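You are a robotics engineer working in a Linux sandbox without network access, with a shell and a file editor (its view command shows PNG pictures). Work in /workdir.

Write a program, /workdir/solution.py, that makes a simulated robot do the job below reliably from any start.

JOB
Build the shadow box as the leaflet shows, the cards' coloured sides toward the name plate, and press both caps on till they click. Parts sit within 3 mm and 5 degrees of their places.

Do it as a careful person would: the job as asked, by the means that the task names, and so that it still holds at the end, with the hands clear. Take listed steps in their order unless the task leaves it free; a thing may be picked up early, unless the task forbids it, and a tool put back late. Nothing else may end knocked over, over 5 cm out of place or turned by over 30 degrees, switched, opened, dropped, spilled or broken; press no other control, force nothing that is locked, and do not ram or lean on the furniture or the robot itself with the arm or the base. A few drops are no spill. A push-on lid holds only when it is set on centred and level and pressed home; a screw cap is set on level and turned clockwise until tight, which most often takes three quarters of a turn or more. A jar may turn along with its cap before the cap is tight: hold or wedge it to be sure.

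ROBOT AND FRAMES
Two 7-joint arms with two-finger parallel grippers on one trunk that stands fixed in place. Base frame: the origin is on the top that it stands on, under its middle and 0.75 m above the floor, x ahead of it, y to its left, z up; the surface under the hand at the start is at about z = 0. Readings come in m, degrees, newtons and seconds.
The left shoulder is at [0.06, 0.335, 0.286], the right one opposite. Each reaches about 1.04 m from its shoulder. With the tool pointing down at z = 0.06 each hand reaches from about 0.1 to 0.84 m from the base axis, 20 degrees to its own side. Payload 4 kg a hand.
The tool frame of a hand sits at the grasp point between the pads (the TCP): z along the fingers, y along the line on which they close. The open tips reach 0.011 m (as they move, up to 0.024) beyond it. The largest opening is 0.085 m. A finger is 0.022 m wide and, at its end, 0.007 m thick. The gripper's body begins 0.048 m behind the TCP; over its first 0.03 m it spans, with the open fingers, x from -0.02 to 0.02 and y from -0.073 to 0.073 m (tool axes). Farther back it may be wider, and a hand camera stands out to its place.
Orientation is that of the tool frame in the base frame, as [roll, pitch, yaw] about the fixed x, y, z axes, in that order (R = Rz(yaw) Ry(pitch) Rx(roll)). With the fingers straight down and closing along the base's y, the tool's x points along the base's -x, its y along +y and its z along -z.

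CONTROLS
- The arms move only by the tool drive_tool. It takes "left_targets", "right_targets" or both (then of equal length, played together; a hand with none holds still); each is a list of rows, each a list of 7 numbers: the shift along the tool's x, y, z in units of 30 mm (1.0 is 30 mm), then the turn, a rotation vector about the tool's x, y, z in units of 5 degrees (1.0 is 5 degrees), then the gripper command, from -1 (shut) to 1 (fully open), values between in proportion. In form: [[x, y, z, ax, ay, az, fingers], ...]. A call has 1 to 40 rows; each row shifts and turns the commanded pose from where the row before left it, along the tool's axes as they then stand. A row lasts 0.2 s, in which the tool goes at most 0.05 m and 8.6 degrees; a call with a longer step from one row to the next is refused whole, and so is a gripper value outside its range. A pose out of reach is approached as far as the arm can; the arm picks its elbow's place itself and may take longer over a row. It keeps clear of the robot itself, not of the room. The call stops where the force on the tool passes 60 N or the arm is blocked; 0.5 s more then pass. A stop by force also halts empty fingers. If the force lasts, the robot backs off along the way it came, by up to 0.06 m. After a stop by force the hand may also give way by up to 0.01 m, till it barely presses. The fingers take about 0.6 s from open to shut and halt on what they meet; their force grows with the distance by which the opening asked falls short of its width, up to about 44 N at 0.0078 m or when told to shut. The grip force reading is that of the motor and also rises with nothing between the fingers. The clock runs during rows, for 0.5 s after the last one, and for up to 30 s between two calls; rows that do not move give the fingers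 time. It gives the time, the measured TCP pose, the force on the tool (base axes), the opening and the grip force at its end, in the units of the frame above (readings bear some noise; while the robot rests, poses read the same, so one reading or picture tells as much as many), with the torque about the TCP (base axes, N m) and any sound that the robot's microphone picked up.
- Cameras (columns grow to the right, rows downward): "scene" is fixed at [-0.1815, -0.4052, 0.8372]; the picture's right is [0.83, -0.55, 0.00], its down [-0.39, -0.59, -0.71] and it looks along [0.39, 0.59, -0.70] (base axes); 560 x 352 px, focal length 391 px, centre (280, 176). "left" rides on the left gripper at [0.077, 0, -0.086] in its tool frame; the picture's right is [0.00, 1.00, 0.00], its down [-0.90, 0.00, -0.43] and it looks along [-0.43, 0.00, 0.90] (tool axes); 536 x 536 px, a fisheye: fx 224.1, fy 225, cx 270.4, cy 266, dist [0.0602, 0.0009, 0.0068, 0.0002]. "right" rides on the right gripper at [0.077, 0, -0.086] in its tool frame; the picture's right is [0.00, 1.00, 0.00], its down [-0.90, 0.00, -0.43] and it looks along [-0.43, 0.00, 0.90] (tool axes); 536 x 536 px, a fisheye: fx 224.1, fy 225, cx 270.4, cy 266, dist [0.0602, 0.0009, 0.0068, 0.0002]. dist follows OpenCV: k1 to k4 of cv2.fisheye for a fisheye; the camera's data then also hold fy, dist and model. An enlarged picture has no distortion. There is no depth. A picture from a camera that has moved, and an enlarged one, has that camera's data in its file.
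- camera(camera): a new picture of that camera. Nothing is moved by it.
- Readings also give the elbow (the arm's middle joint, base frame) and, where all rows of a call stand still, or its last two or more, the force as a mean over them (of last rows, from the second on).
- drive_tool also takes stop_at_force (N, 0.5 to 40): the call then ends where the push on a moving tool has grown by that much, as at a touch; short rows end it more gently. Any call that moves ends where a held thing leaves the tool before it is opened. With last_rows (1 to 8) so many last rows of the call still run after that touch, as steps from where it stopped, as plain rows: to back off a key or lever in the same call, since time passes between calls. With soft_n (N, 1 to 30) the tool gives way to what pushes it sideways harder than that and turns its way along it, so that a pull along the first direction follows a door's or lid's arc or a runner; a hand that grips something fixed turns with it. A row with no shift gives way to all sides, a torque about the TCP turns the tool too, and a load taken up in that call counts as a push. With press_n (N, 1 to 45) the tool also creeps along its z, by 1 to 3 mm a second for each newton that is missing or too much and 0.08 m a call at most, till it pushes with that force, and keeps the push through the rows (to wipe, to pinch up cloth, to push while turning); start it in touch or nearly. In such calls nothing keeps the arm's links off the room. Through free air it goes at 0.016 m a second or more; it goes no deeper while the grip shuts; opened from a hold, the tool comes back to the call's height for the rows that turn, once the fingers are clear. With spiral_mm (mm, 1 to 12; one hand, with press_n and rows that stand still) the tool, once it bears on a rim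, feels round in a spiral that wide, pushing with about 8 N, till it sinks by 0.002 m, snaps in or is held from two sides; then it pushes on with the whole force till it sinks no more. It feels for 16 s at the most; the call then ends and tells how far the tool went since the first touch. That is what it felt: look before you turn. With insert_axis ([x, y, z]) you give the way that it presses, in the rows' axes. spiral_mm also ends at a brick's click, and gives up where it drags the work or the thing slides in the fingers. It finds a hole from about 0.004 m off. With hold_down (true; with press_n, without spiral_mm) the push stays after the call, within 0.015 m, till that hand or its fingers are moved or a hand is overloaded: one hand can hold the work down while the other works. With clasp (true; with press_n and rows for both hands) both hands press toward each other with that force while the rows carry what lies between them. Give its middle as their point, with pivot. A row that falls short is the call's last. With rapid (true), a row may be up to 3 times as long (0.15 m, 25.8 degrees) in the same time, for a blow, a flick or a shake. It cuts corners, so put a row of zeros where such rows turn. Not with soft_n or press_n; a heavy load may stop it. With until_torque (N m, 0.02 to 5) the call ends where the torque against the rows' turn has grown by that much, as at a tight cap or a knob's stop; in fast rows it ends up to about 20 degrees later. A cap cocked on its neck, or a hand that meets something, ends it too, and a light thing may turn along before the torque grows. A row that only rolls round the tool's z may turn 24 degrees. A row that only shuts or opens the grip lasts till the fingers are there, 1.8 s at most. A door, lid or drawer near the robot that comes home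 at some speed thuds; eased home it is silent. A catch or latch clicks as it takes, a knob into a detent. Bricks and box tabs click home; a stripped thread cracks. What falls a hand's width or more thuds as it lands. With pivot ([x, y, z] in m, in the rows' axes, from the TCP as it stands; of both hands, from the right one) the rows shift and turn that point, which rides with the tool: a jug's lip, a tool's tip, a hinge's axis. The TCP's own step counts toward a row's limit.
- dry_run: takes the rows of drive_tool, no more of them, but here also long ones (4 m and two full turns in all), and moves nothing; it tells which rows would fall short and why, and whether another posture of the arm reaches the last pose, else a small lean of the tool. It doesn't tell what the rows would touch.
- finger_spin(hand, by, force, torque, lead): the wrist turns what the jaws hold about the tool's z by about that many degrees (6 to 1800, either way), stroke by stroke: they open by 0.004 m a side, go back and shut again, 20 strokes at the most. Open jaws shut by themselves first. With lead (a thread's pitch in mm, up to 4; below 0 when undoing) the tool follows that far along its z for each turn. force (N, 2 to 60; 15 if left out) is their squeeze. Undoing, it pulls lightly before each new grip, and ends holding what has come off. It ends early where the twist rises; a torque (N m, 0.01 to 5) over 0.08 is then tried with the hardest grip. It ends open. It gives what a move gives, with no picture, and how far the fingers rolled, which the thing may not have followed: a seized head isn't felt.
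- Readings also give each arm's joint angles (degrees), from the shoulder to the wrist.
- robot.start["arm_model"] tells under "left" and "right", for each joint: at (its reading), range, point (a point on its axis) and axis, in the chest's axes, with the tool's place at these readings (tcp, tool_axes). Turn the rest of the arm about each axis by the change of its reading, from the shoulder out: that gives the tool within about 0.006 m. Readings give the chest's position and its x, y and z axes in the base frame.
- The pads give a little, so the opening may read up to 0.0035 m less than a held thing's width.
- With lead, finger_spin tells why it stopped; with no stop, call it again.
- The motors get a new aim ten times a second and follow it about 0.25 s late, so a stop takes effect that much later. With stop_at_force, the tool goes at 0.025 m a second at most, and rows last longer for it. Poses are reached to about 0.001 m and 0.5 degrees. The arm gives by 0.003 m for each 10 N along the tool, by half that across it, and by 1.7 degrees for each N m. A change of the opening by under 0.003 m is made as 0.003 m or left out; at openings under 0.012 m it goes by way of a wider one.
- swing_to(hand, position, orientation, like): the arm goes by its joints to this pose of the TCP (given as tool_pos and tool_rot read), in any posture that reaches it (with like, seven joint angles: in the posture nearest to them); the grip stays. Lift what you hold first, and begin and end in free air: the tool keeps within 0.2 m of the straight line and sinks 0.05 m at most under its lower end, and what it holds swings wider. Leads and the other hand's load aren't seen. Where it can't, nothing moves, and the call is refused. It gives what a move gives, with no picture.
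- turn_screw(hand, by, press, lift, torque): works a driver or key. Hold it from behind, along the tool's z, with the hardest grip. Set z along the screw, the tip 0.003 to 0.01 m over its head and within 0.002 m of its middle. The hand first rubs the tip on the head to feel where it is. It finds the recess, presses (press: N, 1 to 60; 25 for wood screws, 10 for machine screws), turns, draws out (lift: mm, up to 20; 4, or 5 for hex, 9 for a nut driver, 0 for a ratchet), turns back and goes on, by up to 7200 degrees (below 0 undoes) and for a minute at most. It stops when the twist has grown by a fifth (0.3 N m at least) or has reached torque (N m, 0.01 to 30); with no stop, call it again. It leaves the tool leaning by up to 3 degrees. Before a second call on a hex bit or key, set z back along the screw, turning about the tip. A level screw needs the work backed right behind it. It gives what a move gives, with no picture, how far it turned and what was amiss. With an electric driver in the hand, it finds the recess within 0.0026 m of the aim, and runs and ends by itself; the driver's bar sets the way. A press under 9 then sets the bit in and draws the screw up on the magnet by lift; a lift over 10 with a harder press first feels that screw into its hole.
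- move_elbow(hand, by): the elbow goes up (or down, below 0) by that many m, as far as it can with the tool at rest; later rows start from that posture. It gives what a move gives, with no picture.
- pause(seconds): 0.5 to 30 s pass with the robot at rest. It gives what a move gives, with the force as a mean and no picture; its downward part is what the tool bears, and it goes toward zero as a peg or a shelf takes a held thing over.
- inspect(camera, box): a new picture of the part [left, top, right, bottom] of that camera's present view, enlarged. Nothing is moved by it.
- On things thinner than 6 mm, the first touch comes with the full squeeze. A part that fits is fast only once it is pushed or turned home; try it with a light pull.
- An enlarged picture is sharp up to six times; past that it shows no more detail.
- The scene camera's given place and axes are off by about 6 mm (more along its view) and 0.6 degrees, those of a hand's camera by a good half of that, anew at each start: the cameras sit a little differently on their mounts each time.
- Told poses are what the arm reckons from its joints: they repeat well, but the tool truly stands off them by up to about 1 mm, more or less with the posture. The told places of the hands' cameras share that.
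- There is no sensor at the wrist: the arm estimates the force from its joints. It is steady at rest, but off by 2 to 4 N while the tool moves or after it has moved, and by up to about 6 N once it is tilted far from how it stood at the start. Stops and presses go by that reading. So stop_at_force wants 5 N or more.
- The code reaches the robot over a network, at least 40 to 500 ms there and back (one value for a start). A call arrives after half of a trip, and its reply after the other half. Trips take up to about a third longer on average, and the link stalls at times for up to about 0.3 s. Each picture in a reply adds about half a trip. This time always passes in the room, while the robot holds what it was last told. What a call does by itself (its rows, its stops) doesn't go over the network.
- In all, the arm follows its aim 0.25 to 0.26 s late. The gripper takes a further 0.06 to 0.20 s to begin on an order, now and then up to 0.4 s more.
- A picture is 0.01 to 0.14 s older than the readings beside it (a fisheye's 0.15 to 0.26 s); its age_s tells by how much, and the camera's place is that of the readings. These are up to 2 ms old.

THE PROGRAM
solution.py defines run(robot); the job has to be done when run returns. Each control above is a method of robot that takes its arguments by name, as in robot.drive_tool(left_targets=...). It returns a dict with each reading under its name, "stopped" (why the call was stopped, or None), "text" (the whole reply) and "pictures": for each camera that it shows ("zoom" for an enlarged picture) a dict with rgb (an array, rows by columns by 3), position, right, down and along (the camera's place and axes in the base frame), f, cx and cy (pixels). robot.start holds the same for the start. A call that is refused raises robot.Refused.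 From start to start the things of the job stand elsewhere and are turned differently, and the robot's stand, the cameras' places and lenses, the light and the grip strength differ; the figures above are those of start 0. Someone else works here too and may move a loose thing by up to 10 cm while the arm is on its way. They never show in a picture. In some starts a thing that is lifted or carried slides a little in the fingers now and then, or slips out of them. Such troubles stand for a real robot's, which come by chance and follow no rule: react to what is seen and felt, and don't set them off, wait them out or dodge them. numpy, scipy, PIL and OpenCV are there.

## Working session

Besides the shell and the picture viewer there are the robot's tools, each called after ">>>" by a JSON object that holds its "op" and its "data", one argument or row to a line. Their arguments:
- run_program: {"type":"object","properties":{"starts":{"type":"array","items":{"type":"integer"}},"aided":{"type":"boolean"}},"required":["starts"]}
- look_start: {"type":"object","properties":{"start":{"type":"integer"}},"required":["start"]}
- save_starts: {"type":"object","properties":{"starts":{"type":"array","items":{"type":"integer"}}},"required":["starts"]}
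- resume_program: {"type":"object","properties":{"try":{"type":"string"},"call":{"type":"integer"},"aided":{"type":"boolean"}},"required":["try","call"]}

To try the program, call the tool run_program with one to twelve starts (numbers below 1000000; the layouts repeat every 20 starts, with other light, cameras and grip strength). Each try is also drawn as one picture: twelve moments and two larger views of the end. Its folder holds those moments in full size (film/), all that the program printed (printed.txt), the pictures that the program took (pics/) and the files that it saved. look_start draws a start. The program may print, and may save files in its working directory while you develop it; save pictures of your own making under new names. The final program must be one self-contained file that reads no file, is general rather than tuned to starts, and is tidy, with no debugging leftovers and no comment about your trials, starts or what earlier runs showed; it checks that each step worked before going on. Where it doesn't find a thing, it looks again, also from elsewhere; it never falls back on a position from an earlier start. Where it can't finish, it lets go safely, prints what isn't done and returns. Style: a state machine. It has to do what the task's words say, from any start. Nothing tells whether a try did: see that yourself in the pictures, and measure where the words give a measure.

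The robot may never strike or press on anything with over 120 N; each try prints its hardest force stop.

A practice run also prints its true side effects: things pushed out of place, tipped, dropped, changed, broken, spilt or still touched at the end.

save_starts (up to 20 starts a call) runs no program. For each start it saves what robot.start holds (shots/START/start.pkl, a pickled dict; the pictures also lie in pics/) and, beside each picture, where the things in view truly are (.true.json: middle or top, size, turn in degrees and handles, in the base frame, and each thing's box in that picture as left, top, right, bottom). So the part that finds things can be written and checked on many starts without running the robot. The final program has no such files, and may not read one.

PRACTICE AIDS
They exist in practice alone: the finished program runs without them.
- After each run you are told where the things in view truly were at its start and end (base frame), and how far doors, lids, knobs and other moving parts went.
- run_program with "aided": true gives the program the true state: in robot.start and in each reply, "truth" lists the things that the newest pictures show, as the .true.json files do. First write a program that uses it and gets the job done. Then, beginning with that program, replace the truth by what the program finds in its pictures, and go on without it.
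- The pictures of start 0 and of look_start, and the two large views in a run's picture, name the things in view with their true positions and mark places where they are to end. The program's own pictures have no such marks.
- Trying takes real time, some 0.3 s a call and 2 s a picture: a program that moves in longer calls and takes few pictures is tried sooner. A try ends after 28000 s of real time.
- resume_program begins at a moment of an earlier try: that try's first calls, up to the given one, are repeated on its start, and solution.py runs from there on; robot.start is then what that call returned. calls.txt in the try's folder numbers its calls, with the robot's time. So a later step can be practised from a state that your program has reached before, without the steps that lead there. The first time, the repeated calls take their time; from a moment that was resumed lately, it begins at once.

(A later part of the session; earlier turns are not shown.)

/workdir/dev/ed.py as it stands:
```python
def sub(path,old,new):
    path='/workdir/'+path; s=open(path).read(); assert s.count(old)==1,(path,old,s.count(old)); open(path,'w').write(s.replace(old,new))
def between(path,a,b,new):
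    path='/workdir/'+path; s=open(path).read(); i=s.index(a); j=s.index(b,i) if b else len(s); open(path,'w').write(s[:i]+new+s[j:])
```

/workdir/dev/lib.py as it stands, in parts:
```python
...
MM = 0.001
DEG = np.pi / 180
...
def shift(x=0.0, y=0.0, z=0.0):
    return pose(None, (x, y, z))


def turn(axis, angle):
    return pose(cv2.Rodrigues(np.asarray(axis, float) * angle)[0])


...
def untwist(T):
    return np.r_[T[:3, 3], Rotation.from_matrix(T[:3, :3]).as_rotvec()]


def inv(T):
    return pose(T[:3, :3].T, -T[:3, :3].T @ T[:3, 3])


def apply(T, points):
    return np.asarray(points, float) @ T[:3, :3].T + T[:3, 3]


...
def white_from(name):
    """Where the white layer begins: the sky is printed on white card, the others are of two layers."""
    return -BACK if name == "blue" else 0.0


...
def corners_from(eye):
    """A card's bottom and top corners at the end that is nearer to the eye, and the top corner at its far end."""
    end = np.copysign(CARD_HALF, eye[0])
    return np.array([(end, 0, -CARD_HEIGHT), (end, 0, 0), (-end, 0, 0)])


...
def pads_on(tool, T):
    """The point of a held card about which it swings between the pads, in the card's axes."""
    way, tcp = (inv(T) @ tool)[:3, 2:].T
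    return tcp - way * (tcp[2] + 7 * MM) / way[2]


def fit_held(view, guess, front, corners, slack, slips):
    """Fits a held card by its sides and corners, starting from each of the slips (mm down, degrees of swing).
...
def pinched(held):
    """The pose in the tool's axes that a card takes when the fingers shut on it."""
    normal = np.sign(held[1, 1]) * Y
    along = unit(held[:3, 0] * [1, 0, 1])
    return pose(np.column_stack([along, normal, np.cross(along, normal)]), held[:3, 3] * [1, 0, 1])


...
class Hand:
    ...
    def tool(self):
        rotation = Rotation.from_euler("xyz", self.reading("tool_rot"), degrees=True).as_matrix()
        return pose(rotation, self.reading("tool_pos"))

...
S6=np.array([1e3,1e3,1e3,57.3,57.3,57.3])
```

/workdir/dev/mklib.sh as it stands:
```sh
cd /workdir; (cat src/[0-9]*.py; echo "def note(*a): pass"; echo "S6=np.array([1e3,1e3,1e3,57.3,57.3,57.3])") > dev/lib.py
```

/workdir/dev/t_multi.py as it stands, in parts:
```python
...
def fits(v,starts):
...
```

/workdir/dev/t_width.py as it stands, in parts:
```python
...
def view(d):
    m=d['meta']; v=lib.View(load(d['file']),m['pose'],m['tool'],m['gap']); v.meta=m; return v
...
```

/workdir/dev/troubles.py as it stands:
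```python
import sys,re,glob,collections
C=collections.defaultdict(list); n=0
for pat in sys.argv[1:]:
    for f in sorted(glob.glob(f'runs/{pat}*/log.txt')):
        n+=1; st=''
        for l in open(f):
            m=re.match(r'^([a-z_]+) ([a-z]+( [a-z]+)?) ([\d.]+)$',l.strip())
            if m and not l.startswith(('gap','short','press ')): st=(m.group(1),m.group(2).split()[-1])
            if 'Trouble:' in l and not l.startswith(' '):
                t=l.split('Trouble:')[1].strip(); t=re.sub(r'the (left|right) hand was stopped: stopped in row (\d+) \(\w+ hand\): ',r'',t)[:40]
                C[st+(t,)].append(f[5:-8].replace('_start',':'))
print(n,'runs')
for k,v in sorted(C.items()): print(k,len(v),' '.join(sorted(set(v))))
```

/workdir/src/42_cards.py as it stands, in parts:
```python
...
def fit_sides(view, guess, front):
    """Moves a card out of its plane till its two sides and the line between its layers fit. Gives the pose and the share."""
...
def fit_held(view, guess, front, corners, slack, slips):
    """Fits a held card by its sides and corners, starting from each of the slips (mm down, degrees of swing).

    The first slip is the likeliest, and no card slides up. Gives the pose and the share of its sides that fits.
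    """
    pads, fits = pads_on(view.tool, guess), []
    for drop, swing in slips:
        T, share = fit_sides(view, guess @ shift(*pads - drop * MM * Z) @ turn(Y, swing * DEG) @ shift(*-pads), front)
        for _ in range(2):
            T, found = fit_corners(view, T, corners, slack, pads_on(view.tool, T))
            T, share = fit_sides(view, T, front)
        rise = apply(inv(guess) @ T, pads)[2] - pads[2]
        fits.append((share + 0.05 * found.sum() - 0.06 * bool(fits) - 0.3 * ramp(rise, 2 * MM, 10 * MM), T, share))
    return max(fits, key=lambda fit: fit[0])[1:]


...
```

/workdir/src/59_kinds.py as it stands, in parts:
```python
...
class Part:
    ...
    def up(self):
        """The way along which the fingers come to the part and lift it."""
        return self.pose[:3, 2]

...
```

```bash
cd /workdir; cat src/59_kinds.py dev/debug.py dev/exp4.py; python dev/troubles.py 025; ls runs | tail -30
```

```text
# ------------------------------------------------------------------ the parts, as the hands deal with them

class Part:
    """A thing to be fitted.

    `pose` is where it lies (None till it is found). `grasped` is its pose in the tool's axes as it was taken, `held` as it is now.
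    """

    approach = 20 * MM

    def __init__(self, name, seats):
        self.name, self.seats = name, seats
        self.pose = self.grasped = self.held = None
        self.fitted = False
        self.troubles = 0
        self.refused = set()

    @property
    def up(self):
        """The way along which the fingers come to the part and lift it."""
        return self.pose[:3, 2]

    def lift(self, height):
        return shift(*height * self.up)

    def let_go_heights(self, grip):
        """How far above its seat the part may be let go."""
        return (0.0,)

    def sits(self, seen, target):
        """Whether the part, seen at a pose, sits in its place."""
        distance, angle = apart(seen, target)
        return distance < 3 * MM and angle < 3 * DEG

    def hides(self, view, points):
        """Which points of the frame lie behind the part while it is held."""
        return np.zeros(len(points), bool)

    def frame_seen(self, hand, frame, seat):
        """The frame's pose as the hand that carries the part sees it, or None if it isn't near the pose given."""
        T, share = fit_outline(hand.look(apply(frame, FRAME_BOX)), frame_outline, nudged(frame),
                               [3 * MM, 3 * MM, 0, 0, 0, 2 * DEG], (3, 1.5, 0.8, 0.5), self.hides)
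        note('frame', untwist(inv(frame) @ T) * S6, share)
        return T if share > 0.7 else None


class Card(Part):
    corners, width, opening, loose = CARD_CORNERS, CARD_THICKNESS, 22 * MM, 12 * MM
    approach, stand_offs = 30 * MM, (45 * MM, 24 * MM)

    def __init__(self, colour):
        super().__init__(f"{colour} card", [slot_pose(CARD_NAMES.index(colour))])
        self.colour, self.catches = colour, 0

    def grips(self):
        """The tool's poses in the part's axes, each with what it costs.

        The camera looks on from beyond one end. The fingers stay between the frame's ribs, and go deep where they have room.
        """
        depths = (23, 14) if off_stand(self.pose) < 2 * MM else (14,) if abs(self.pose[2, 1]) < 0.15 else (9,)
        leans, beyonds, grips = np.array([0, 10, 19, 27]) * DEG, np.array([25, 42, 60, 75, 88]) * MM, []
        for depth, lean, beyond in itertools.product(np.array(depths) * MM, leans, beyonds):
            offset = CARD_HALF + beyond - apply(tips_at((0, 0, 0), 0, lean), CAMERA_PLACE)[0]
            if offset + depth * np.tan(lean) + 11 * MM / np.cos(lean) < RIB_IN - 6 * MM:
                cost = 0.5 * lean + 12 * beyond + 150 * (depths[0] * MM - depth)
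                grips += [(cost, tips_at((end * offset, 0, -depth), (1 - end) * np.pi / 2, lean)) for end in (-1, 1)]
        return grips

    def let_go_heights(self, grip):
        """A card may glide the last of its way: the fingers need room to open, and the arm can't always fold far enough."""
        depth = -apply(grip, finger_reach(0) * Z)[2]
        return max(0.0, depth - 14 * MM) + np.array([0, 15, 30, 55]) * MM

    def trace(self, hand, guess, first, slack):
        """Finds the card by its top edge and by its top corners, from the first given on."""
        view = hand.look(apply(guess, box_corners((-0.095, -0.02, 0), (0.095, 0.02, 0))))
        readings = read_card([view], guess, 8 * MM)
        miss, T = readings[self.colour]
        note("card read", untwist(inv(guess) @ T) * S6, np.array([m for m, _ in readings.values()]))
        if miss > min(4, 1.5 + min(miss for miss, _ in readings.values())):
            return None
        corners = corners_from(apply(inv(T), view.eye))[first:]
        T, found = fit_corners(view, T, corners, slack)
        note("card seen", untwist(inv(guess) @ T) * S6, found)
        return T if found.any() else None

    def seen_near(self, hand, guess):
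        """The part's pose as the open hand sees it from just above, or None if it isn't near the guess."""
        return self.trace(hand, guess, 1, (5 * MM, 1 * MM, 0.5 * DEG))

    def seen_placed(self, hand, target):
        """The same, for a part that has been let go over its place."""
        return self.trace(hand, target, 2, (0.5 * MM, 6 * MM, 0.2 * DEG))

    def measure(self, hand, guess, first, slack, slips):
        """Fits the held card to a close view of its near end, by the corners from the first given on."""
        corners = corners_from(apply(inv(guess), hand.eye))[:2]
        view = hand.look(apply(guess, corners * [[1.35, 1, 1], [0.85, 1, 1]] + [0 * Z, 12 * MM * Z]))
        T, share = fit_held(view, guess, white_from(self.colour), corners[first:], slack, slips)
        note("card held", untwist(shift(*-pads_on(hand.tool, guess)) @ inv(guess) @ T @ shift(*pads_on(hand.tool, guess))) * S6, share, "bottom", (apply(inv(guess) @ T, corners[0]) - corners[0]) * 1e3)
        return inv(hand.tool) @ T if share > 0.65 else None

    def seen_in(self, hand):
        """The part's pose in the tool's axes, or None if it doesn't show in the fingers."""
        slips = [(0, 0), (6, 0), (12, 0), (3, 8), (3, -8), (10, 8), (10, -8), (3, 16), (3, -16)]
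        return self.measure(hand, hand.tool @ pinched(self.grasped), 0, (0.5 * MM, 5 * MM, 4 * DEG), slips)

    def seen_lowered(self, hand):
        """The same, for a part that has been lowered into the frame."""
        return self.measure(hand, hand.tool @ self.held, 1, (0.5 * MM, 1.5 * MM, 5 * DEG), [(0, 0)])


class Roof(Part):
    corners, width, opening, loose = ROOF_RIM, 2 * HANDLE_HALF[1], 40 * MM, 40 * MM
    stand_offs = (55 * MM, 42 * MM)

    def __init__(self):
        super().__init__("roof", [flat(0, 0, WALL_TOP, yaw) for yaw in (0, np.pi)])

    def grips(self):
        return [(3 * abs(lean), tips_at((0, 0, ROOF_THICKNESS + 2.5 * MM + 11 * MM * np.sin(abs(lean))), heading, lean, self.width))
                for heading in (0, np.pi) for lean in (0, 15 * DEG, -15 * DEG)]

    def fit(self, hand, guess, drops):
        end = np.copysign(1, apply(inv(guess), hand.eye)[0])
        view = hand.look(apply(guess, box_corners((end * 0.02, -0.082, 0), (end * 0.108, 0.082, 0))))
        starts = [raised(guess, -drop * MM) for drop in drops]
        T, share = max((fit_outline(view, roof_outline, starts, [4 * MM] * 3 + [3 * DEG] * 3, (first, 2.5, 1.5, 1, 0.7, 0.5), least=1.5)
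                        for first in (2.5, 6)), key=lambda fit: fit[1])
        note("roof", untwist(inv(guess) @ T) * S6, share)
        return T if share > 0.5 else None

    def seen_near(self, hand, guess):
        return self.fit(hand, guess, (0, -5, 5))

    def seen_placed(self, hand, target):
        return self.fit(hand, target, (0, -8, -16))

    def seen_in(self, hand):
        T = self.fit(hand, hand.tool @ self.held, (0, 5, 10))
        return None if T is None else inv(hand.tool) @ T

    seen_lowered = seen_in

    def hides(self, view, points):
        eye, points = (apply(inv(view.tool @ self.held), p) for p in (view.eye, points))
        crossing = eye + (points - eye) * eye[2] / (eye[2] - points[:, 2:])
        return np.all(np.abs(crossing[:, :2]) < ROOF_HALF + 4 * MM, axis=1)


class Cap(Part):
    corners, width, opening, loose = CAP_CORNERS, 2 * CAP_RADIUS, 27 * MM, 27 * MM
    stand_offs, up = (45 * MM,), Z

    def __init__(self, name):
        super().__init__(name, [flat(x, 0, ROOF_TOP, yaw) for x in (-PIN_X, PIN_X) for yaw in np.arange(6) * 60 * DEG])
        self.twin = None
        self.clutter = np.zeros((0, 3))

    def grips(self):
        """Deep grips that keep the fingers off what is near and let the camera look down on the cap's crown."""
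        if tilt_of(self.pose) > 45 * DEG:
            grips = [(abs(lean - 40 * DEG), tips_at((0, 11 * MM * np.cos(lean) - 8 * MM, 11 * MM * np.sin(lean) - 4 * MM),
                                                    side * np.pi / 2, side * lean, self.width))
                     for side in (-1, 1) for lean in np.array([30, 40, 50, 60]) * DEG]
        else:
            styles = [(0, 0), (0, 6 * MM), (0, -6 * MM)] + [(lean * DEG, -7 * MM * np.sign(lean)) for lean in (20, -20, 35, -35, 45, -45)]
            grips = [(1.5 * abs(lean) + 50 * abs(aside),
                      tips_at((0, 0, (2.5 + 4 * np.sin(abs(lean))) * MM), heading, lean, self.width) @ shift(x=aside))
                     for heading in np.arange(12) * 30 * DEG for lean, aside in styles]
        return [(cost + self.crowding(grip) + 1.5 * ramp(unit(apply(grip, CAMERA_PLACE))[2], 0.8, 0.2), grip) for cost, grip in grips]

    def crowding(self, grip):
        """What it costs that the open fingers come down near the board's rails, its edge or the other cap."""
        points = self.clutter if self.twin.pose is None else np.vstack([self.clutter, apply(self.twin.pose, CAP_CORNERS)])
        points = points[points[:, 2] > apply(self.pose, CAP_CORNERS)[:, 2].min() + 4 * MM]
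        x, y, z = apply(inv(self.pose @ grip), points).T
        beyond = np.maximum([np.abs(x) - 11 * MM, np.abs(y) - self.opening / 2 - 10 * MM, z - finger_reach(self.opening)], 0)
        return 5 * ramp(np.linalg.norm(beyond, axis=0).min(initial=1.0), 8 * MM, 0) ** 2

    def seen_near(self, hand, guess):
        view = hand.look(apply(guess, CAP_BOX))
        T, share = fit_cap(view, nudged(guess, (X, Y, Z)))
        note("cap", untwist(inv(guess) @ T) * S6, share)
        if share < 0.55:
            return None
        return T if T[2, 3] > WALL_TOP / 2 else rested(view, T)

    seen_placed = seen_near

    def sits(self, seen, target):
        x, y, z = seen[:3, 3] - target[:3, 3]
        return np.hypot(x, y) < 6 * MM and z < 6 * MM and tilt_of(seen) < 15 * DEG

    def seen_in(self, hand):
        guess = hand.tool @ self.held
        T, share = fit_cap(hand.look(apply(guess, CAP_BOX)), [guess, raised(guess, -5 * MM)], sideways=0.8 * MM)
        note("cap", untwist(inv(guess) @ T) * S6, share)
        return inv(hand.tool) @ T if share > 0.55 else None

    def frame_seen(self, hand, frame, seat):
        guess = frame @ seat
        starts = [start for beside in nudged(guess, [X]) for start in nudged(beside, [Y])]
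        T, share = fit_outline(hand.look(apply(guess, CAP_BOX)), pin_outline, starts, [3 * MM, 3 * MM, 0, 0, 0, 0], (3, 2, 1.2, 0.8, 0.5))
        note("pin", untwist(inv(guess) @ T) * S6, share)
        return T @ inv(seat) if share > 0.65 else None


# ---- development only
import pickle, time, traceback
S6=np.array([1e3,1e3,1e3,57.3,57.3,57.3])
np.set_printoptions(suppress=True,linewidth=170,precision=2)
VIEWS=[]; TAG=['']; LOG=open('log.txt','w'); JOB=[None]
def note(*a): print(*a,file=LOG,flush=True)
def thing(r,name): return [t for t in r['truth'] if t['name']==name]
_look=Hand.look
def look(self,points=None):
    before=self.tool; v=_look(self,points); j=JOB[0]; import sys
    VIEWS.append(dict(by=[sys._getframe(k).f_code.co_name for k in (1,2)],crept=untwist(inv(before)@self.tool)*S6,side=self.side,pose=v.pose,tool=v.tool,gap=v.gap,tag=TAG[0],f=v.focal[0],clock=self.readings['clock'],
        job=dict(frame=j.frame,part={k:x for k,x in vars(j.part).items() if k not in('twin','seats','refused')} if j.open_parts else None,seat=j.plan.seat if j.plan else None) if j else None, grip=j.plan.grip if j and j.plan else None))
    VIEWS[-1]=pickle.loads(pickle.dumps(VIEWS[-1]))
    note('   view',len(VIEWS)-1,self.side); pickle.dump(VIEWS,open('views.pkl','wb')); return v
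Hand.look=look
def spy(name,show):
    f=globals()[name]
    def g(*a,**k):
        r=f(*a,**k); note('   ',name,*show(r,*a,**k)); return r
    globals()[name]=g
#spy('fit_outline',lambda r,views,outline,start,*a,**k:(getattr(outline,'__name__',''),untwist(inv(start)@r[0])*S6,round(r[1],2)))
spy('search',lambda r,*a,**k:[(round(float(s),2),T[:2,3]*1e3,round(yaw_of(T)/DEG)) for s,T in r])
spy('solve_mount',lambda r,told,frame,tools,sights:(untwist(inv(told)@r[0])*S6,r[1][:2,3]*1e3,round(yaw_of(r[1])/DEG,2),[untwist(inv(r[1]@shift(z=WALL_TOP))@t@r[0]@s@shift(z=WALL_TOP))*S6 for t,s in zip(tools,sights)] if len(tools)==4 else ''))
spy('make_plans',lambda r,*a:(len(r),[(p.hand.side,untwist(p.grip@FINGERS_DOWN)*S6,round(p.spin/DEG),p.detour,p.stand_off,p.let_go_height) for p in r[:1]]))
_drive=Hand.drive
def drive(self,poses,**o):
    h=self.heard; r=_drive(self,poses,**o)
    if r or o or self.heard[len(h):]: note('    drive',self.side,o,r and r[:90],'F',self.reading('contact_force'),'gap',self.gap,'err',untwist(inv(poses[-1])@self.tool)*S6,self.heard[len(h):])
    return r
Hand.drive=drive
spy('lock_roof',lambda r,*a:(None if r is None else untwist(r)*S6,))
spy('lock_cap',lambda r,*a:(None if r is None else untwist(r)*S6,))
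SKIP=0
def step(state):
    job=JOB[0]; TAG[0]=state.__name__; note(TAG[0],job.part.name if job.open_parts else '',job.hands[0].readings['clock'])
def run(robot):
    job=Job(robot); JOB[0]=job
    for c in job.cards[:SKIP]: c.fitted=True
    job.run()
12 runs
('lay_roof', 'roof', 'it catches on a pin') 1 025:109
('line_up', 'card', "it doesn't show in the fingers") 3 025:103
('pick', 'cap', "it isn't where it was") 3 025:100 025:103 025:118
('pick', 'card', 'the held thing left the tool; the comman') 4 025:100 025:128
023_start85
023_start86
023_start88
023_start93
023_start94
023_start95
023_start96
023_start97
024_start10
024_start11
024_start12
024_start14
024_start18
024_start2
024_start3
024_start4
024_start5
024_start9
025_start100
025_start102
025_start103
025_start107
025_start109
025_start110
025_start111
025_start112
025_start114
025_start118
025_start119
025_start128
```

```bash
cd /workdir; cat dev/lg.py; cat dev/show.py; cat runs/025_start103/printed.txt; grep -n "teal" runs/025_start103/log.txt | head -40
```

```text
import sys,re
L=open(f'/workdir/runs/{sys.argv[1]}/log.txt').read().split('\n'); t0,t1=float(sys.argv[2]),float(sys.argv[3]); t=0; tb=False; out=[]
for l in L:
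    if l.startswith('Traceback'): tb=True
    if tb:
        if 'Trouble:' in l and not l.startswith(' '): tb=False; l='!! '+l.split('Trouble:')[1][:90]
        else: continue
    m=re.match(r'^[a-z_]+ [a-z]+( [a-z]+)? ([\d.]+)$',l)
    if m and not l.startswith(('gap','short','press')): t=float(m.group(2))
    if l.startswith('next_part') or not l.strip() or not t0<=t<=t1: continue
    if l.startswith('    drive') and ' None F' in l and 'snap' not in l and len(sys.argv)<5: continue
    if l.startswith('   view'): out[-1:]=[(out[-1] if out else '')+' v'+l.split()[1]]; continue
    l=re.sub(r'(\.\d\d)\d+',r'\1',l); l=re.sub(r' +',' ',l).replace('the force on the tool changed by as much as was asked','force').replace('array','')
    out.append(l[:200])
print('\n'.join(out))
import sys,pickle,glob,os,json; sys.path.insert(0,'dev')
from util import *; import lib
# show.py run cols size view-indices...
V=views_of('runs/'+sys.argv[1],lib); cols=int(sys.argv[2]); size=int(sys.argv[3])
ims=[cv2.resize(V[int(i)].image[...,:3],(size,size),interpolation=cv2.INTER_AREA) for i in sys.argv[4:]]
while len(ims)%cols: ims.append(ims[0]*0)
save('/tmp/m.png',np.vstack([np.hstack(ims[i:i+cols]) for i in range(0,len(ims),cols)]))
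teal card: it doesn't show in the fingers
teal card: it doesn't show in the fingers
teal card: it doesn't show in the fingers
second cap: it isn't where it was
The shadow box is built, and both caps have clicked.
183:next_part teal card 385.1
184:reach teal card 385.1
186:pick teal card 406.0
192:carry teal card 418.1
193:line_up teal card 420.3
205:draw_back teal card 423.2
206:carry teal card 425.8
207:line_up teal card 427.3
219:draw_back teal card 430.3
220:carry teal card 432.8
221:line_up teal card 434.4
233:draw_back teal card 437.3
234:carry teal card 440.0
235:line_up teal card 441.6
240:insert_card teal card 447.3
247:let_go teal card 456.7
248:check_seat teal card 461.9
```

```bash
cd /workdir; for s in 100 102 109 110 111 118 128; do echo == $s; cat runs/025_start$s/printed.txt; grep -c snap runs/025_start$s/log.txt; done
```

```text
== 100
red card: the left hand was stopped: stopped in row 4 (left hand): the held thing left the tool; the commanded pose is now the measured one
red card: the left hand was stopped: stopped in row 1 (left hand): the held thing left the tool; the commanded pose is now the measured one
gold card: the left hand was stopped: stopped in row 3 (left hand): the held thing left the tool; the commanded pose is now the measured one
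second cap: the frame isn't where it was
second cap: it isn't where it was
The shadow box is built, and both caps have clicked.
4
== 102
The shadow box is built, and both caps have clicked.
4
== 109
roof: it catches on a pin
The shadow box is built, and both caps have clicked.
4
== 110
The shadow box is built, and both caps have clicked.
4
== 111
roof: it sits awry
The shadow box is built, and both caps have clicked.
4
== 118
second cap: it isn't where it was
The shadow box is built, and both caps have clicked.
4
== 128
teal card: the right hand was stopped: stopped in row 3 (right hand): the held thing left the tool; the commanded pose is now the measured one
The shadow box is built, and both caps have clicked.
4
```

```bash
cd /workdir; python dev/lg.py 025_start103 384 470; echo; python dev/lg.py 025_start100 480 2000 | tail -70; echo; python dev/lg.py 025_start111 470 600
```

```text
reach teal card 385.1
 make_plans 6 [('right', ([28., 0., 1., -0., 0., 0.]), 26, 0, 0.04, np.float64(0.00))]
pick teal card 406.0 v46
card read [-0. -0.34 0. 0. 0. -0.13] [6.36 5. 5. 5. 5. 1.12 6. ]
card seen [ 0.28 -0.34 0.27 0. 0.12 -0.13] [ True True]
gap 0.00
carry teal card 418.1
line_up teal card 420.3 v47
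frame [-0.25 -0.08 0. 0. 0. -0.08] 0.95 v48
card held [-0.03 -0.23 -3.96 0.82 11.93 0.16] 0.56 bottom [-22.44 1.42 -12.41]
!! it doesn't show in the fingers
draw_back teal card 423.2
carry teal card 425.8
line_up teal card 427.3 v49
frame [ 0.25 0.03 0. 0. 0. -0.01] 0.93 v50
card held [ 0.26 0.01 -16.21 1.43 5.95 0.24] 0.55 bottom [-10.69 2.84 -20.97]
!! it doesn't show in the fingers
draw_back teal card 430.3
carry teal card 432.8
line_up teal card 434.4 v51
frame [-0.33 0.17 0. 0. 0. 0. ] 0.90 v52
card held [ -0.09 -0. -14.07 0.56 9.93 0.17] 0.53 bottom [-18.63 1.16 -21.43]
!! it doesn't show in the fingers
draw_back teal card 437.3
carry teal card 440.0
line_up teal card 441.6 v53
frame [ 0.02 -0.26 0. 0. 0. -0.01] 0.95 v54
card held [ 0.28 0.38 -22.91 2.22 0.17 -0.04] 1.0 bottom [ -0.03 4.35 -22.99]
insert_card teal card 447.3
short 0.09 v55
card held [ 0.01 0.09 -0.01 -0.24 0.25 -0.13] 0.99 bottom [-0.45 -0.46 -0.24]
short -0.20
let_go teal card 456.7
check_seat teal card 461.9 v56
card read [-0. -0.08 0. 0. 0. 0.03] [5. 5. 5. 5. 5. 0.83 6. ]
card seen [ 0. -0.08 -0.06 0. -0. 0.03] [ True]
reach gold card 463.2
 make_plans 6 [('right', ([14.24, 0. , 0.64, -0. , 10. , 0. ]), 26, 0, 0.04, np.float64(0.00))]

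 lock_cap [ 235.11 -219.87 8. 0. 0. -85.09]
caps [([ 220.53, -181.09, 8. , 0. , 0. , -85.09]), ([ 235.11, -219.87, 8. , 0. , 0. , -85.09])]
reach first cap 661.5
 make_plans 6 [('left', ([ 0. , 0. , 25.92, -0. , 0. , 0. ]), -16, 0, 0.04, 0.0)]
pick first cap 678.3 v84
cap [-0.52 -0.21 -0.44 -0. -0.15 -0. ] 0.98
gap 0.01
carry first cap 689.2
line_up first cap 691.9 v85
pin [ 0.15 -0.27 0. 0. 0. 0. ] 0.96 v86
cap [ 0.12 0.2 -0.15 -0.26 0.19 0. ] 0.90
set_cap first cap 696.4
short 0.34
let_go first cap 699.9
check_seat first cap 704.3 v87
cap [ 0.08 0.23 1.18 0.08 -0.19 -0. ] 0.87
press_cap first cap 705.5 v88
cap [ 0.24 0.05 1.52 0.03 0.01 -0. ] 0.90
 drive left {'stop_at_force': 6} stopped in row 7 (left hand): force; the c F [-0.2 0.3 1.4] gap 0.0 err [ 0.55 -0.25 -3.9 -0.1 0.1 0.1 ] 
 drive left {'press_n': 15} None F [-1.7 3.6 13.5] gap 0.0 err [0.1 0.3 1.3 0.1 0. 0.1] snap
pressed [0.1 0.3 1.3 0.1 0. 0.1]
relieved [-0.11 0.11 5.35 0. 0.1 -0.1 ] [-0.1 1.5 0.6]
press 15 snap
reach second cap 719.4
 make_plans 6 [('left', ([ 0. , 0. , 25.92, -0. , 0. , -30. ]), -16, 0, 0.04, 0.0)]
pick second cap 727.2 v89
cap [-0.47 -0.23 -0.08 -0.05 -0.14 0. ] 0.85
gap 0.01
carry second cap 738.1
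line_up second cap 741.5 v90
pin [-0.18 -0.07 0. 0. 0. 0. ] 0.64
follow_frame second cap 742.6
find_roofed_frame second cap 756.1 v91
 search (0.96, ([282.5, 82.5]), 80) (0.85, ([285. , 97.5]), 80) (0.84, ([280. , 67.5]), 80) v92
 search (0.96, ([210., 130.]), 82)
 lock_roof [206.71 129.03 126.33 -0.09 -0.1 79.06]
reach second cap 774.9
 make_plans 6 [('left', ([ 0. , 0. , 25.92, -0. , 0. , 0. ]), -16, 0, 0.04, 0.0)]
pick second cap 791.7 v93
cap [0. 0. 0. 0. 0. 0.] 0.0
!! it isn't where it was
look_again second cap 794.5
find_caps second cap 797.0 v94
 search (0.53, ([ 219.5, -130.5]), 0) (0.2, ([57.5, 37.5]), 0) (0.2, ([585.5, -60. ]), 0) (0.19, ([584. , -91.5]), 0) (0.19, ([591.5, -79.5]), 0) (0.19, ([591.5, -46.5]), 0) (0.19, ([ 584. , -121.5]),
 search (0.99, ([ 303.5, -145.5]), 6)
board 0.92 [ 304.23 -143.99 -1.18 0. 0. -85.05] v95
 search (0.61, ([ 218.5, -127.5]), 0) (0.1, ([ 218.5, -141.5]), 0)
cap shares [0.93, 0.93, 0.9, 0.9, 0.45, 0.45] [ 218.63 -127.94 8.48 -0.12 -0.51 -85.05]
 lock_cap [ 218.58 -127.87 8. 0. 0. -85.05]
caps [([ 218.58, -127.87, 8. , 0. , 0. , -85.05])]
reach second cap 816.4
 make_plans 6 [('right', ([-0. , 0. , 25.92, -0. , -0. , 30. ]), -16, 0, 0.04, 0.0)]
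pick second cap 832.3 v96
cap [ 0.01 -0.09 0.04 0.05 0. 0. ] 1.0
gap 0.01
carry second cap 843.2
line_up second cap 846.1 v97
pin [-0.3 -1.06 0. 0. 0. 0. ] 0.84 v98
cap [-0.14 0.08 0.09 0.22 -0.13 -0. ] 0.92
set_cap second cap 850.3
short -1.10
let_go second cap 856.1
check_seat second cap 860.7 v99
cap [-0.19 0.17 1.49 0.13 -0.05 0. ] 0.87
press_cap second cap 861.9 v100
cap [0.02 0.33 1.41 0.08 0.01 0. ] 0.97
 drive right {'press_n': 15} None F [ 1.3 -3.7 13.9] gap 0.0 err [-0.53 -0.25 -1.6 0.3 -0.2 -0. ] snap
pressed [-0.53 -0.25 -1.6 0.3 -0.2 -0. ]
relieved [ 0.39 -0.12 9.95 -0.5 0.2 0. ] [ 0.7 0.2 -0.1]
press 15 snap

check_seat roof 471.5 v70
roof [ 0.8 0.04 -3.18 -1.41 -0.02 0.03] 0.78
reach roof 472.6
 make_plans 6 [('right', ([ 0. , 0. , 32.07, -0. , 0. , 0. ]), 0, 0, 0.05, 0.0)]
pick roof 477.3 v71
roof [-0.09 0.04 0.1 -0.05 0.04 0.04] 0.78
gap 0.01
carry roof 489.9
line_up roof 491.3 v72
frame [-0.09 0.23 0. 0. 0. 0.01] 0.98 v73
roof [-0.36 0.33 1.42 0.69 0.09 0.04] 0.92
lay_roof roof 495.2
short 0.52 v74
roof [-0.05 -0.07 0.39 -0.15 0.15 0.04] 0.97
let_go roof 501.6
check_seat roof 506.1 v75
roof [ 0.42 -0.11 -0.88 -0.21 0.1 -0.28] 0.95
find_caps first cap 507.1 v76
 search (0.65, ([ 212., -306.]), 0) (0.49, ([ 197., -138.]), 0) (0.21, ([ 591.5, -189. ]), 0) (0.2, ([ 401. , -592.5]), 0) (0.2, ([ 57.5, -181.5]), 0) (0.19, ([ 591.5, -484.5]), 0) (0.19, ([ 587. , -1
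 search (1.0, ([ 281., -210.]), 4)
board 0.89 [ 279.33 -209.84 -0.89 0. 0. -85.91] v77
 search (0.77, ([ 212., -306.]), 0) (0.09, ([ 212., -292.]), 0)
cap shares [0.89, 0.89, 0.88, 0.88, 0.58, 0.45] [ 212.09 -305.28 6.4 0.12 0.76 -85.9 ]
 lock_cap [ 212.16 -305.38 8. 0. 0. -85.91] v78
 search (0.57, ([ 196., -137.]), 0) (0.13, ([ 238., -183.]), 0)
cap shares [0.94, 0.94, 0.93, 0.93, 0.47, 0.37] [ 196.16 -136.74 6.78 -0.14 0.15 -85.91]
 lock_cap [ 196.19 -136.74 8. 0. 0. -85.91]
caps [([ 212.16, -305.38, 8. , 0. , 0. , -85.91]), ([ 196.19, -136.74, 8. , 0. , 0. , -85.91])]
reach first cap 529.5
 make_plans 6 [('left', ([-0. , 0. , 25.92, -0. , -0. , 90.01]), -17, 0, 0.04, 0.0)]
pick first cap 545.8 v79
cap [ 0.47 -0.15 -0.51 0.09 0.09 -0. ] 0.91
gap 0.01
carry first cap 555.9
line_up first cap 558.7 v80
pin [-0.1 -0.23 0. 0. 0. 0. ] 0.97 v81
cap [ 0.06 -0.46 -0.18 0.13 0.16 0. ] 0.9
set_cap first cap 562.5
short 0.12
let_go first cap 565.9
check_seat first cap 570.4 v82
cap [-0.02 -0.05 0.98 0.06 0.14 -0. ] 1.0
press_cap first cap 571.5 v83
cap [-0.08 -0.37 0.95 0.07 0.12 0. ] 1.0
 drive left {'stop_at_force': 6} stopped in row 7 (left hand): force; the c F [0. 0.2 1.8] gap 0.0 err [ 0.34 -0.16 -3.1 -0.2 -0.2 -0. ] 
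 drive left {'press_n': 15} None F [-2.9 2.7 16.4] gap 0.0 err [ 0.1 0.5 1.4 -0.1 0.1 0. ] snap
pressed [ 0.1 0.5 1.4 -0.1 0.1 0. ]
relieved [ 0. -0.02 6.65 -0. -0.1 -0. ] [ 1.1 -1. -0.2]
press 15 snap
reach second cap 582.4
 make_plans 6 [('left', ([ 0. , 0. , 25.92, -0. , 0. , 0. ]), -17, 0, 0.04, 0.0)]
pick second cap 590.6 v84
cap [-0.4 0.09 -0.57 0.05 -0.07 -0. ] 0.89
gap 0.01
```

```bash
cd /workdir; sh dev/mklib.sh; python dev/show.py 025_start103 4 400 48 50 52 54; cat dev/t_multi2.py; cat dev/mkheld.py
```

```text
import sys,pickle,time; sys.path.insert(0,'dev')
from t_width import *
import lib_old
k=int(sys.argv[1]); runs=sorted({d['run'] for d in D})[k::2]
for run in runs:
  for d in [d for d in D if d['run']==run]:
    p=d['meta']['job']['part']; by=d['meta']['by'][1]
    if d['first']: grasped=p['held']
    if by!='seen_in': continue
    v=view(d); res=[]
    for L in (lib,lib_old):
        c=L.Card(p['colour']); c.held=p['held']; c.grasped=grasped; log=[]; L.note=lambda *a: log.append(a)
        t=time.time(); h=getattr(c,by)(H(v)); res.append((h,log[0],time.time()-t))
    (h,log,t),(h0,log0,_)=res
    b=corners_from(apply(inv(v.tool@grasped),v.eye))[0]
    diff=None if h is None or h0 is None else (apply(inv(h0)@h,b)-b)*1e3
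    if diff is None or abs(diff[0])>0.4 or abs(diff[1])>0.4 or abs(diff[2])>1 or log[2]<0.82:
        print(run,d['i'],p['colour'],'t %.1f'%t,log[1],'share %.2f (%.2f)'%(log[2],log0[2]),'gap',v.gap,'diff',diff,flush=True)
import sys,pickle,glob; sys.path.insert(0,'dev')
from util import *; import lib
out=[]
for run in sorted(sum((glob.glob('runs/'+p+'*') for p in sys.argv[1:]),[])):
    try: V=views_of(run,lib)
    except Exception as e: print(run,'skip'); continue
    first=False
    for i,v in enumerate(V):
        by=v.meta.get('by')
        if by and by[0]=='trace' and by[1]=='seen_near': first=True
        if by and by[0]=='measure':
            out.append(dict(run=run[5:],i=i,file=v.file,meta=v.meta,first=first)); first=False
pickle.dump(out,open('/tmp/held.pkl','wb')); print(len(out))
```

View /tmp/m.png

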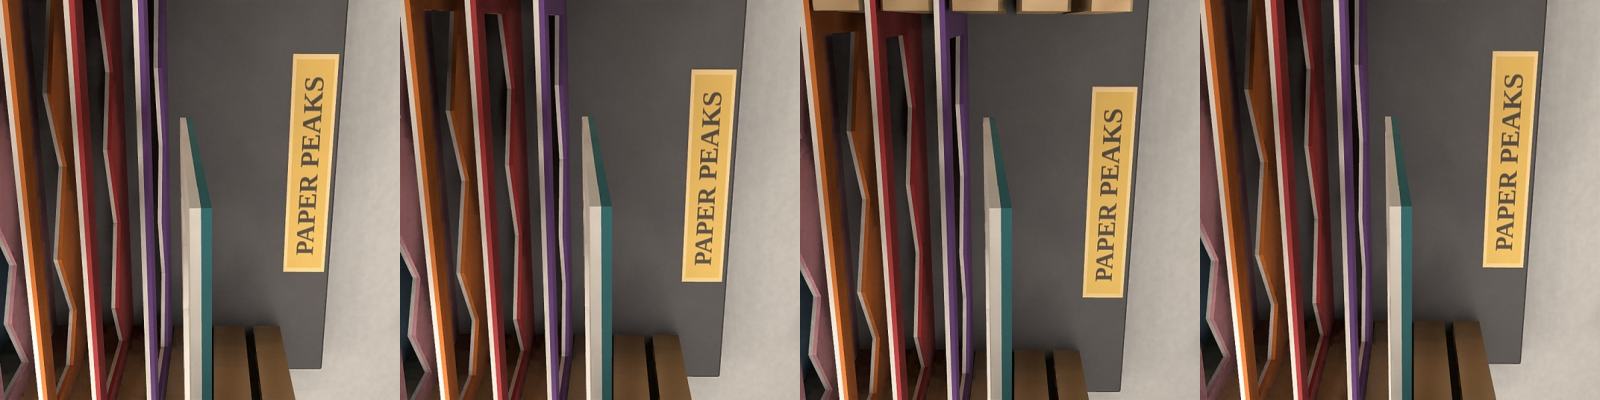

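```bash
cd /workdir; cp dev/lib.py dev/lib_old.py; python - <<'E'
import sys; sys.path.insert(0,'dev')
from ed import *
sub('src/59_kinds.py','slips = [(0, 0), (6, 0), (12, 0), (3, 8), (3, -8), (10, 8), (10, -8), (3, 16), (3, -16)]','slips = [(0, 0), (6, 0), (12, 0), (17, 0), (22, 0), (3, 8), (3, -8), (10, 8), (10, -8), (3, 16), (3, -16)]')
E
sh dev/mklib.sh; cat dev/t_width.py | head -20; python dev/mkheld.py 021 023 025; (timeout 560 python dev/t_multi2.py 0 > /tmp/a0.txt 2>&1 & timeout 560 python dev/t_multi2.py 1 > /tmp/a1.txt 2>&1; wait); cat /tmp/a0.txt /tmp/a1.txt
```

```text
import sys,pickle; sys.path.insert(0,'dev')
from t_held2 import *
D=pickle.load(open('/tmp/held.pkl','rb'))
def view(d):
    m=d['meta']; v=lib.View(load(d['file']),m['pose'],m['tool'],m['gap']); v.meta=m; return v
if __name__=='__main__':
  R=[]
  for d in D:
    if not d['first']: continue
    v=view(d); g,h=replay(v)
    if h is None: continue
    T=v.tool@h; eye=apply(inv(T),v.eye); b,n,f=corners_from(eye); name=d['meta']['job']['part']['colour']
    row=[]
    for a,c in((n+(b-n)*.02,n+(b-n)*.3),(n+(b-n)*.6,n+(b-n)*.98),(n+(f-n)*.01,n+(f-n)*.15)):
        w=[]
        for s in(-1,1,0):
            E=edge(a+s*BACK*Y,c+s*BACK*Y,(s or -1)*Y,ANY_STEP if s else LESS_WHITE,1*MM,0)
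            found,normal,scale,good=find_edges(v,T,E,0.4*MM)
            good&=v.shows(apply(T,E[:,:3]))
            m=np.sum((found-v.project(apply(T,E[:,:3])))*normal,-1)*scale
506
021_start60 40 red t 0.9 [ 0.03 -0.18  1.71  0.13 -1.25 -0.11] share 0.75 (0.75) gap 0.0029 diff [0. 0. 0.]
025_start103 48 teal t 1.3 [  0.15  -0.27 -20.43   2.2    2.77   0.81] share 0.67 (0.57) gap 0.0032 diff None
025_start103 50 teal t 1.3 [  0.26   0.01 -16.21   1.43   5.95   0.24] share 0.55 (0.55) gap 0.0029 diff None
025_start103 52 teal t 1.5 [ -0.09   0.   -14.18   0.57   9.89   0.16] share 0.54 (0.54) gap 0.0029 diff None
025_start112 38 red t 0.9 [-0.    0.33 -0.67 -0.14  1.31 -0.49] share 0.82 (0.82) gap 0.0028 diff [-0. -0.  0.]
```

```bash
cd /workdir; cat > dev/t_roll2.py <<'E'
import sys,pickle,time; sys.path.insert(0,'dev')
from t_width import *
sel=[('025_start103',48),('025_start103',50),('025_start103',52),('025_start103',54),('021_start60',40),('025_start112',38)]
for d in D:
    p=d['meta']['job']['part']
    if d['first']: grasped=p['held']
    if (d['run'],d['i']) not in sel: continue
    v=view(d); guess=v.tool@pinched(grasped); pads=pads_on(v.tool,guess); corners=corners_from(apply(inv(guess),v.eye))[:2]
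    print(d['run'],d['i'])
    R=[]
    for roll in (0,-1.2,1.2,-2.4,2.4):
      for drop in (0,6,12,17,22):
        g=guess@shift(*pads)@turn(X,roll*DEG)@shift(*-pads)
        T,share=fit_held(v,g,white_from(p['colour']),corners,(0.5*MM,5*MM,4*DEG),[(drop,0)])
        R.append((round(share,2),roll,drop,untwist(shift(*-pads)@inv(guess)@T@shift(*pads))*S6))
    for r in sorted(R,key=lambda r:-r[0])[:6]: print('   ',*r)
E
python dev/t_roll2.py
```

```text
021_start60 40
    0.76 0 6 [ 0.12 -0.16  1.53  0.12 -1.15 -0.1 ]
    0.75 0 0 [ 0.03 -0.18  1.71  0.13 -1.25 -0.11]
    0.6 1.2 6 [ 0.11  1.12  1.56  0.42 -1.18  1.1 ]
    0.57 0 12 [  0.05  -0.1  -11.3    0.22  -3.75  -0.12]
    0.54 0 17 [  0.07  -0.03 -16.35   0.22  -4.62  -0.12]
    0.49 1.2 12 [  0.04   1.09 -11.27   0.69  -3.78   1.  ]
025_start103 48
    1.0 1.2 12 [  0.5    0.47 -22.09   2.91   0.24  -0.04]
    1.0 1.2 17 [  0.3    0.46 -23.28   2.93   0.14  -0.02]
    1.0 1.2 22 [  0.1    0.48 -24.08   2.94   0.12  -0.04]
    1.0 2.4 12 [  0.53   0.44 -21.94   2.92   0.21  -0.01]
    1.0 2.4 17 [  0.3    0.46 -23.3    2.93   0.14  -0.02]
    1.0 2.4 22 [  0.1    0.48 -24.11   2.94   0.12  -0.04]
025_start103 50
    0.99 1.2 12 [  0.52   0.4  -21.95   2.66   0.21  -0.01]
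    0.99 1.2 17 [  0.29   0.41 -23.14   2.67   0.13  -0.01]
    0.99 1.2 22 [  0.1    0.43 -24.13   2.68   0.13  -0.02]
    0.99 2.4 12 [  0.53   0.39 -21.79   2.66   0.18  -0.  ]
    0.99 2.4 17 [  0.29   0.41 -23.17   2.67   0.13  -0.01]
    0.99 2.4 22 [  0.1    0.43 -24.16   2.68   0.13  -0.02]
025_start103 52
    1.0 1.2 17 [  0.3    0.41 -23.27   2.45   0.14  -0.02]
    1.0 1.2 22 [  0.1    0.43 -24.08   2.46   0.12  -0.04]
    1.0 2.4 17 [  0.3    0.41 -23.3    2.45   0.14  -0.02]
    1.0 2.4 22 [  0.1    0.43 -24.12   2.46   0.12  -0.04]
    0.86 1.2 12 [  0.    -0.09 -12.07   2.51  -0.74   0.02]
    0.86 2.4 12 [  0.    -0.09 -12.11   2.52  -0.75   0.02]
025_start103 54
    1.0 0 12 [  0.28   0.38 -22.91   2.22   0.17  -0.04]
    0.99 0 17 [  0.2    0.37 -23.46   2.24   0.09  -0.03]
    0.99 0 22 [  0.09   0.39 -24.22   2.25   0.08  -0.03]
    0.99 1.2 12 [  0.55   0.36 -21.62   2.22   0.21  -0.03]
    0.99 1.2 17 [  0.29   0.38 -23.14   2.23   0.13  -0.03]
    0.99 1.2 22 [  0.1    0.39 -24.13   2.24   0.13  -0.04]
025_start112 38
    0.83 0 12 [-0.11  0.31 -0.72 -0.13  1.37 -0.49]
    0.82 0 0 [-0.    0.33 -0.67 -0.14  1.31 -0.49]
    0.82 0 6 [-0.05  0.32 -0.75 -0.14  1.34 -0.5 ]
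    0.8 -1.2 0 [-0.    0.15 -0.66 -0.12  1.31 -0.19]
    0.69 0 22 [ -0.15   0.32 -19.88  -0.46   7.18  -0.69]
    0.68 0 17 [ -0.15   0.35 -19.85  -0.48   7.09  -0.71]
```

```bash
cd /workdir; python - <<'E'
import sys; sys.path.insert(0,'dev')
from ed import *
sub('src/59_kinds.py','''slips = [(0, 0), (6, 0), (12, 0), (17, 0), (22, 0), (3, 8), (3, -8), (10, 8), (10, -8), (3, 16), (3, -16)]
''','''slips = [(drop, 0, 0) for drop in (0, 6, 12, 20)] + [
            slip for side in (-1, 1)
            for slip in ((3, 8 * side, 0), (10, 8 * side, 0), (3, 16 * side, 0), (8, 0, 2 * side), (19, 0, 2 * side))]
''')
sub('src/59_kinds.py','5 * DEG), [(0, 0)])','5 * DEG), [(0, 0, 0)])')
sub('src/42_cards.py','''starting from each of the slips (mm down, degrees of swing).

    The first slip is the likeliest, and no card slides up. Gives the pose and the share of its sides that fits.
''','''starting from each of the slips (mm down, degrees of swing and of roll).

    The first slip is the likeliest, a roll is unlikely, and no card slides up. Gives the pose and how well it fits, up to 1.
''')
sub('src/42_cards.py','''    for drop, swing in slips:
        T, share = fit_sides(view, guess @ shift(*pads - drop * MM * Z) @ turn(Y, swing * DEG) @ shift(*-pads), front)
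''','''    for drop, swing, roll in slips:
        slip = shift(*pads) @ turn(X, roll * DEG) @ shift(z=-drop * MM) @ turn(Y, swing * DEG) @ shift(*-pads)
        T, share = fit_sides(view, guess @ slip, front)
''')
sub('src/42_cards.py','''        rise = apply(inv(guess) @ T, pads)[2] - pads[2]
''','''        rise, share = apply(inv(guess) @ T, pads)[2] - pads[2], share - 0.22 * bool(roll)
''')
E
sh dev/mklib.sh; python dev/mkheld.py 020 021 022 023 025; (timeout 570 python dev/t_multi2.py 0 > /tmp/a0.txt 2>&1 & timeout 570 python dev/t_multi2.py 1 > /tmp/a1.txt 2>&1; wait); cat /tmp/a0.txt /tmp/a1.txt
```

```text
runs/020_start50 skip
runs/022_start61 skip
660
025_start112 38 red t 1.1 [-0.    0.33 -0.67 -0.14  1.31 -0.49] share 0.82 (0.82) gap 0.0028 diff [-0. -0.  0.]
021_start60 40 red t 1.2 [ 0.03 -0.18  1.71  0.13 -1.25 -0.11] share 0.75 (0.75) gap 0.0029 diff [0. 0. 0.]
025_start103 48 teal t 1.3 [  0.22   0.47 -23.69   2.94   0.15  -0.03] share 0.78 (0.57) gap 0.0032 diff None
025_start103 50 teal t 1.3 [  0.21   0.42 -23.48   2.67   0.14  -0.02] share 0.78 (0.55) gap 0.0029 diff None
025_start103 52 teal t 1.6 [  0.21   0.42 -23.52   2.45   0.14  -0.03] share 0.78 (0.54) gap 0.0029 diff None
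```

```bash
cd /workdir; python dev/show.py 025_start100 3 450 85 90 97; grep -h "^pin" runs/02[0-5]_*/log.txt | awk '{print $NF}' | sort -n | head -20 | tr '\n' ' '; python dev/lg.py 025_start109 400 520 | grep -n -A22 "^reach roof" | head -60
```

```text
0.6436781609195402 0.6551724137931034 0.735632183908046 0.7701149425287356 0.7701149425287356 0.7931034482758621 0.8241758241758241 0.8390804597701149 0.8390804597701149 0.8409090909090909 0.8488372093023255 0.8488372093023255 0.8505747126436781 0.8620689655172413 0.8620689655172413 0.8636363636363636 0.872093023255814 0.8735632183908046 0.8735632183908046 0.8735632183908046 
```

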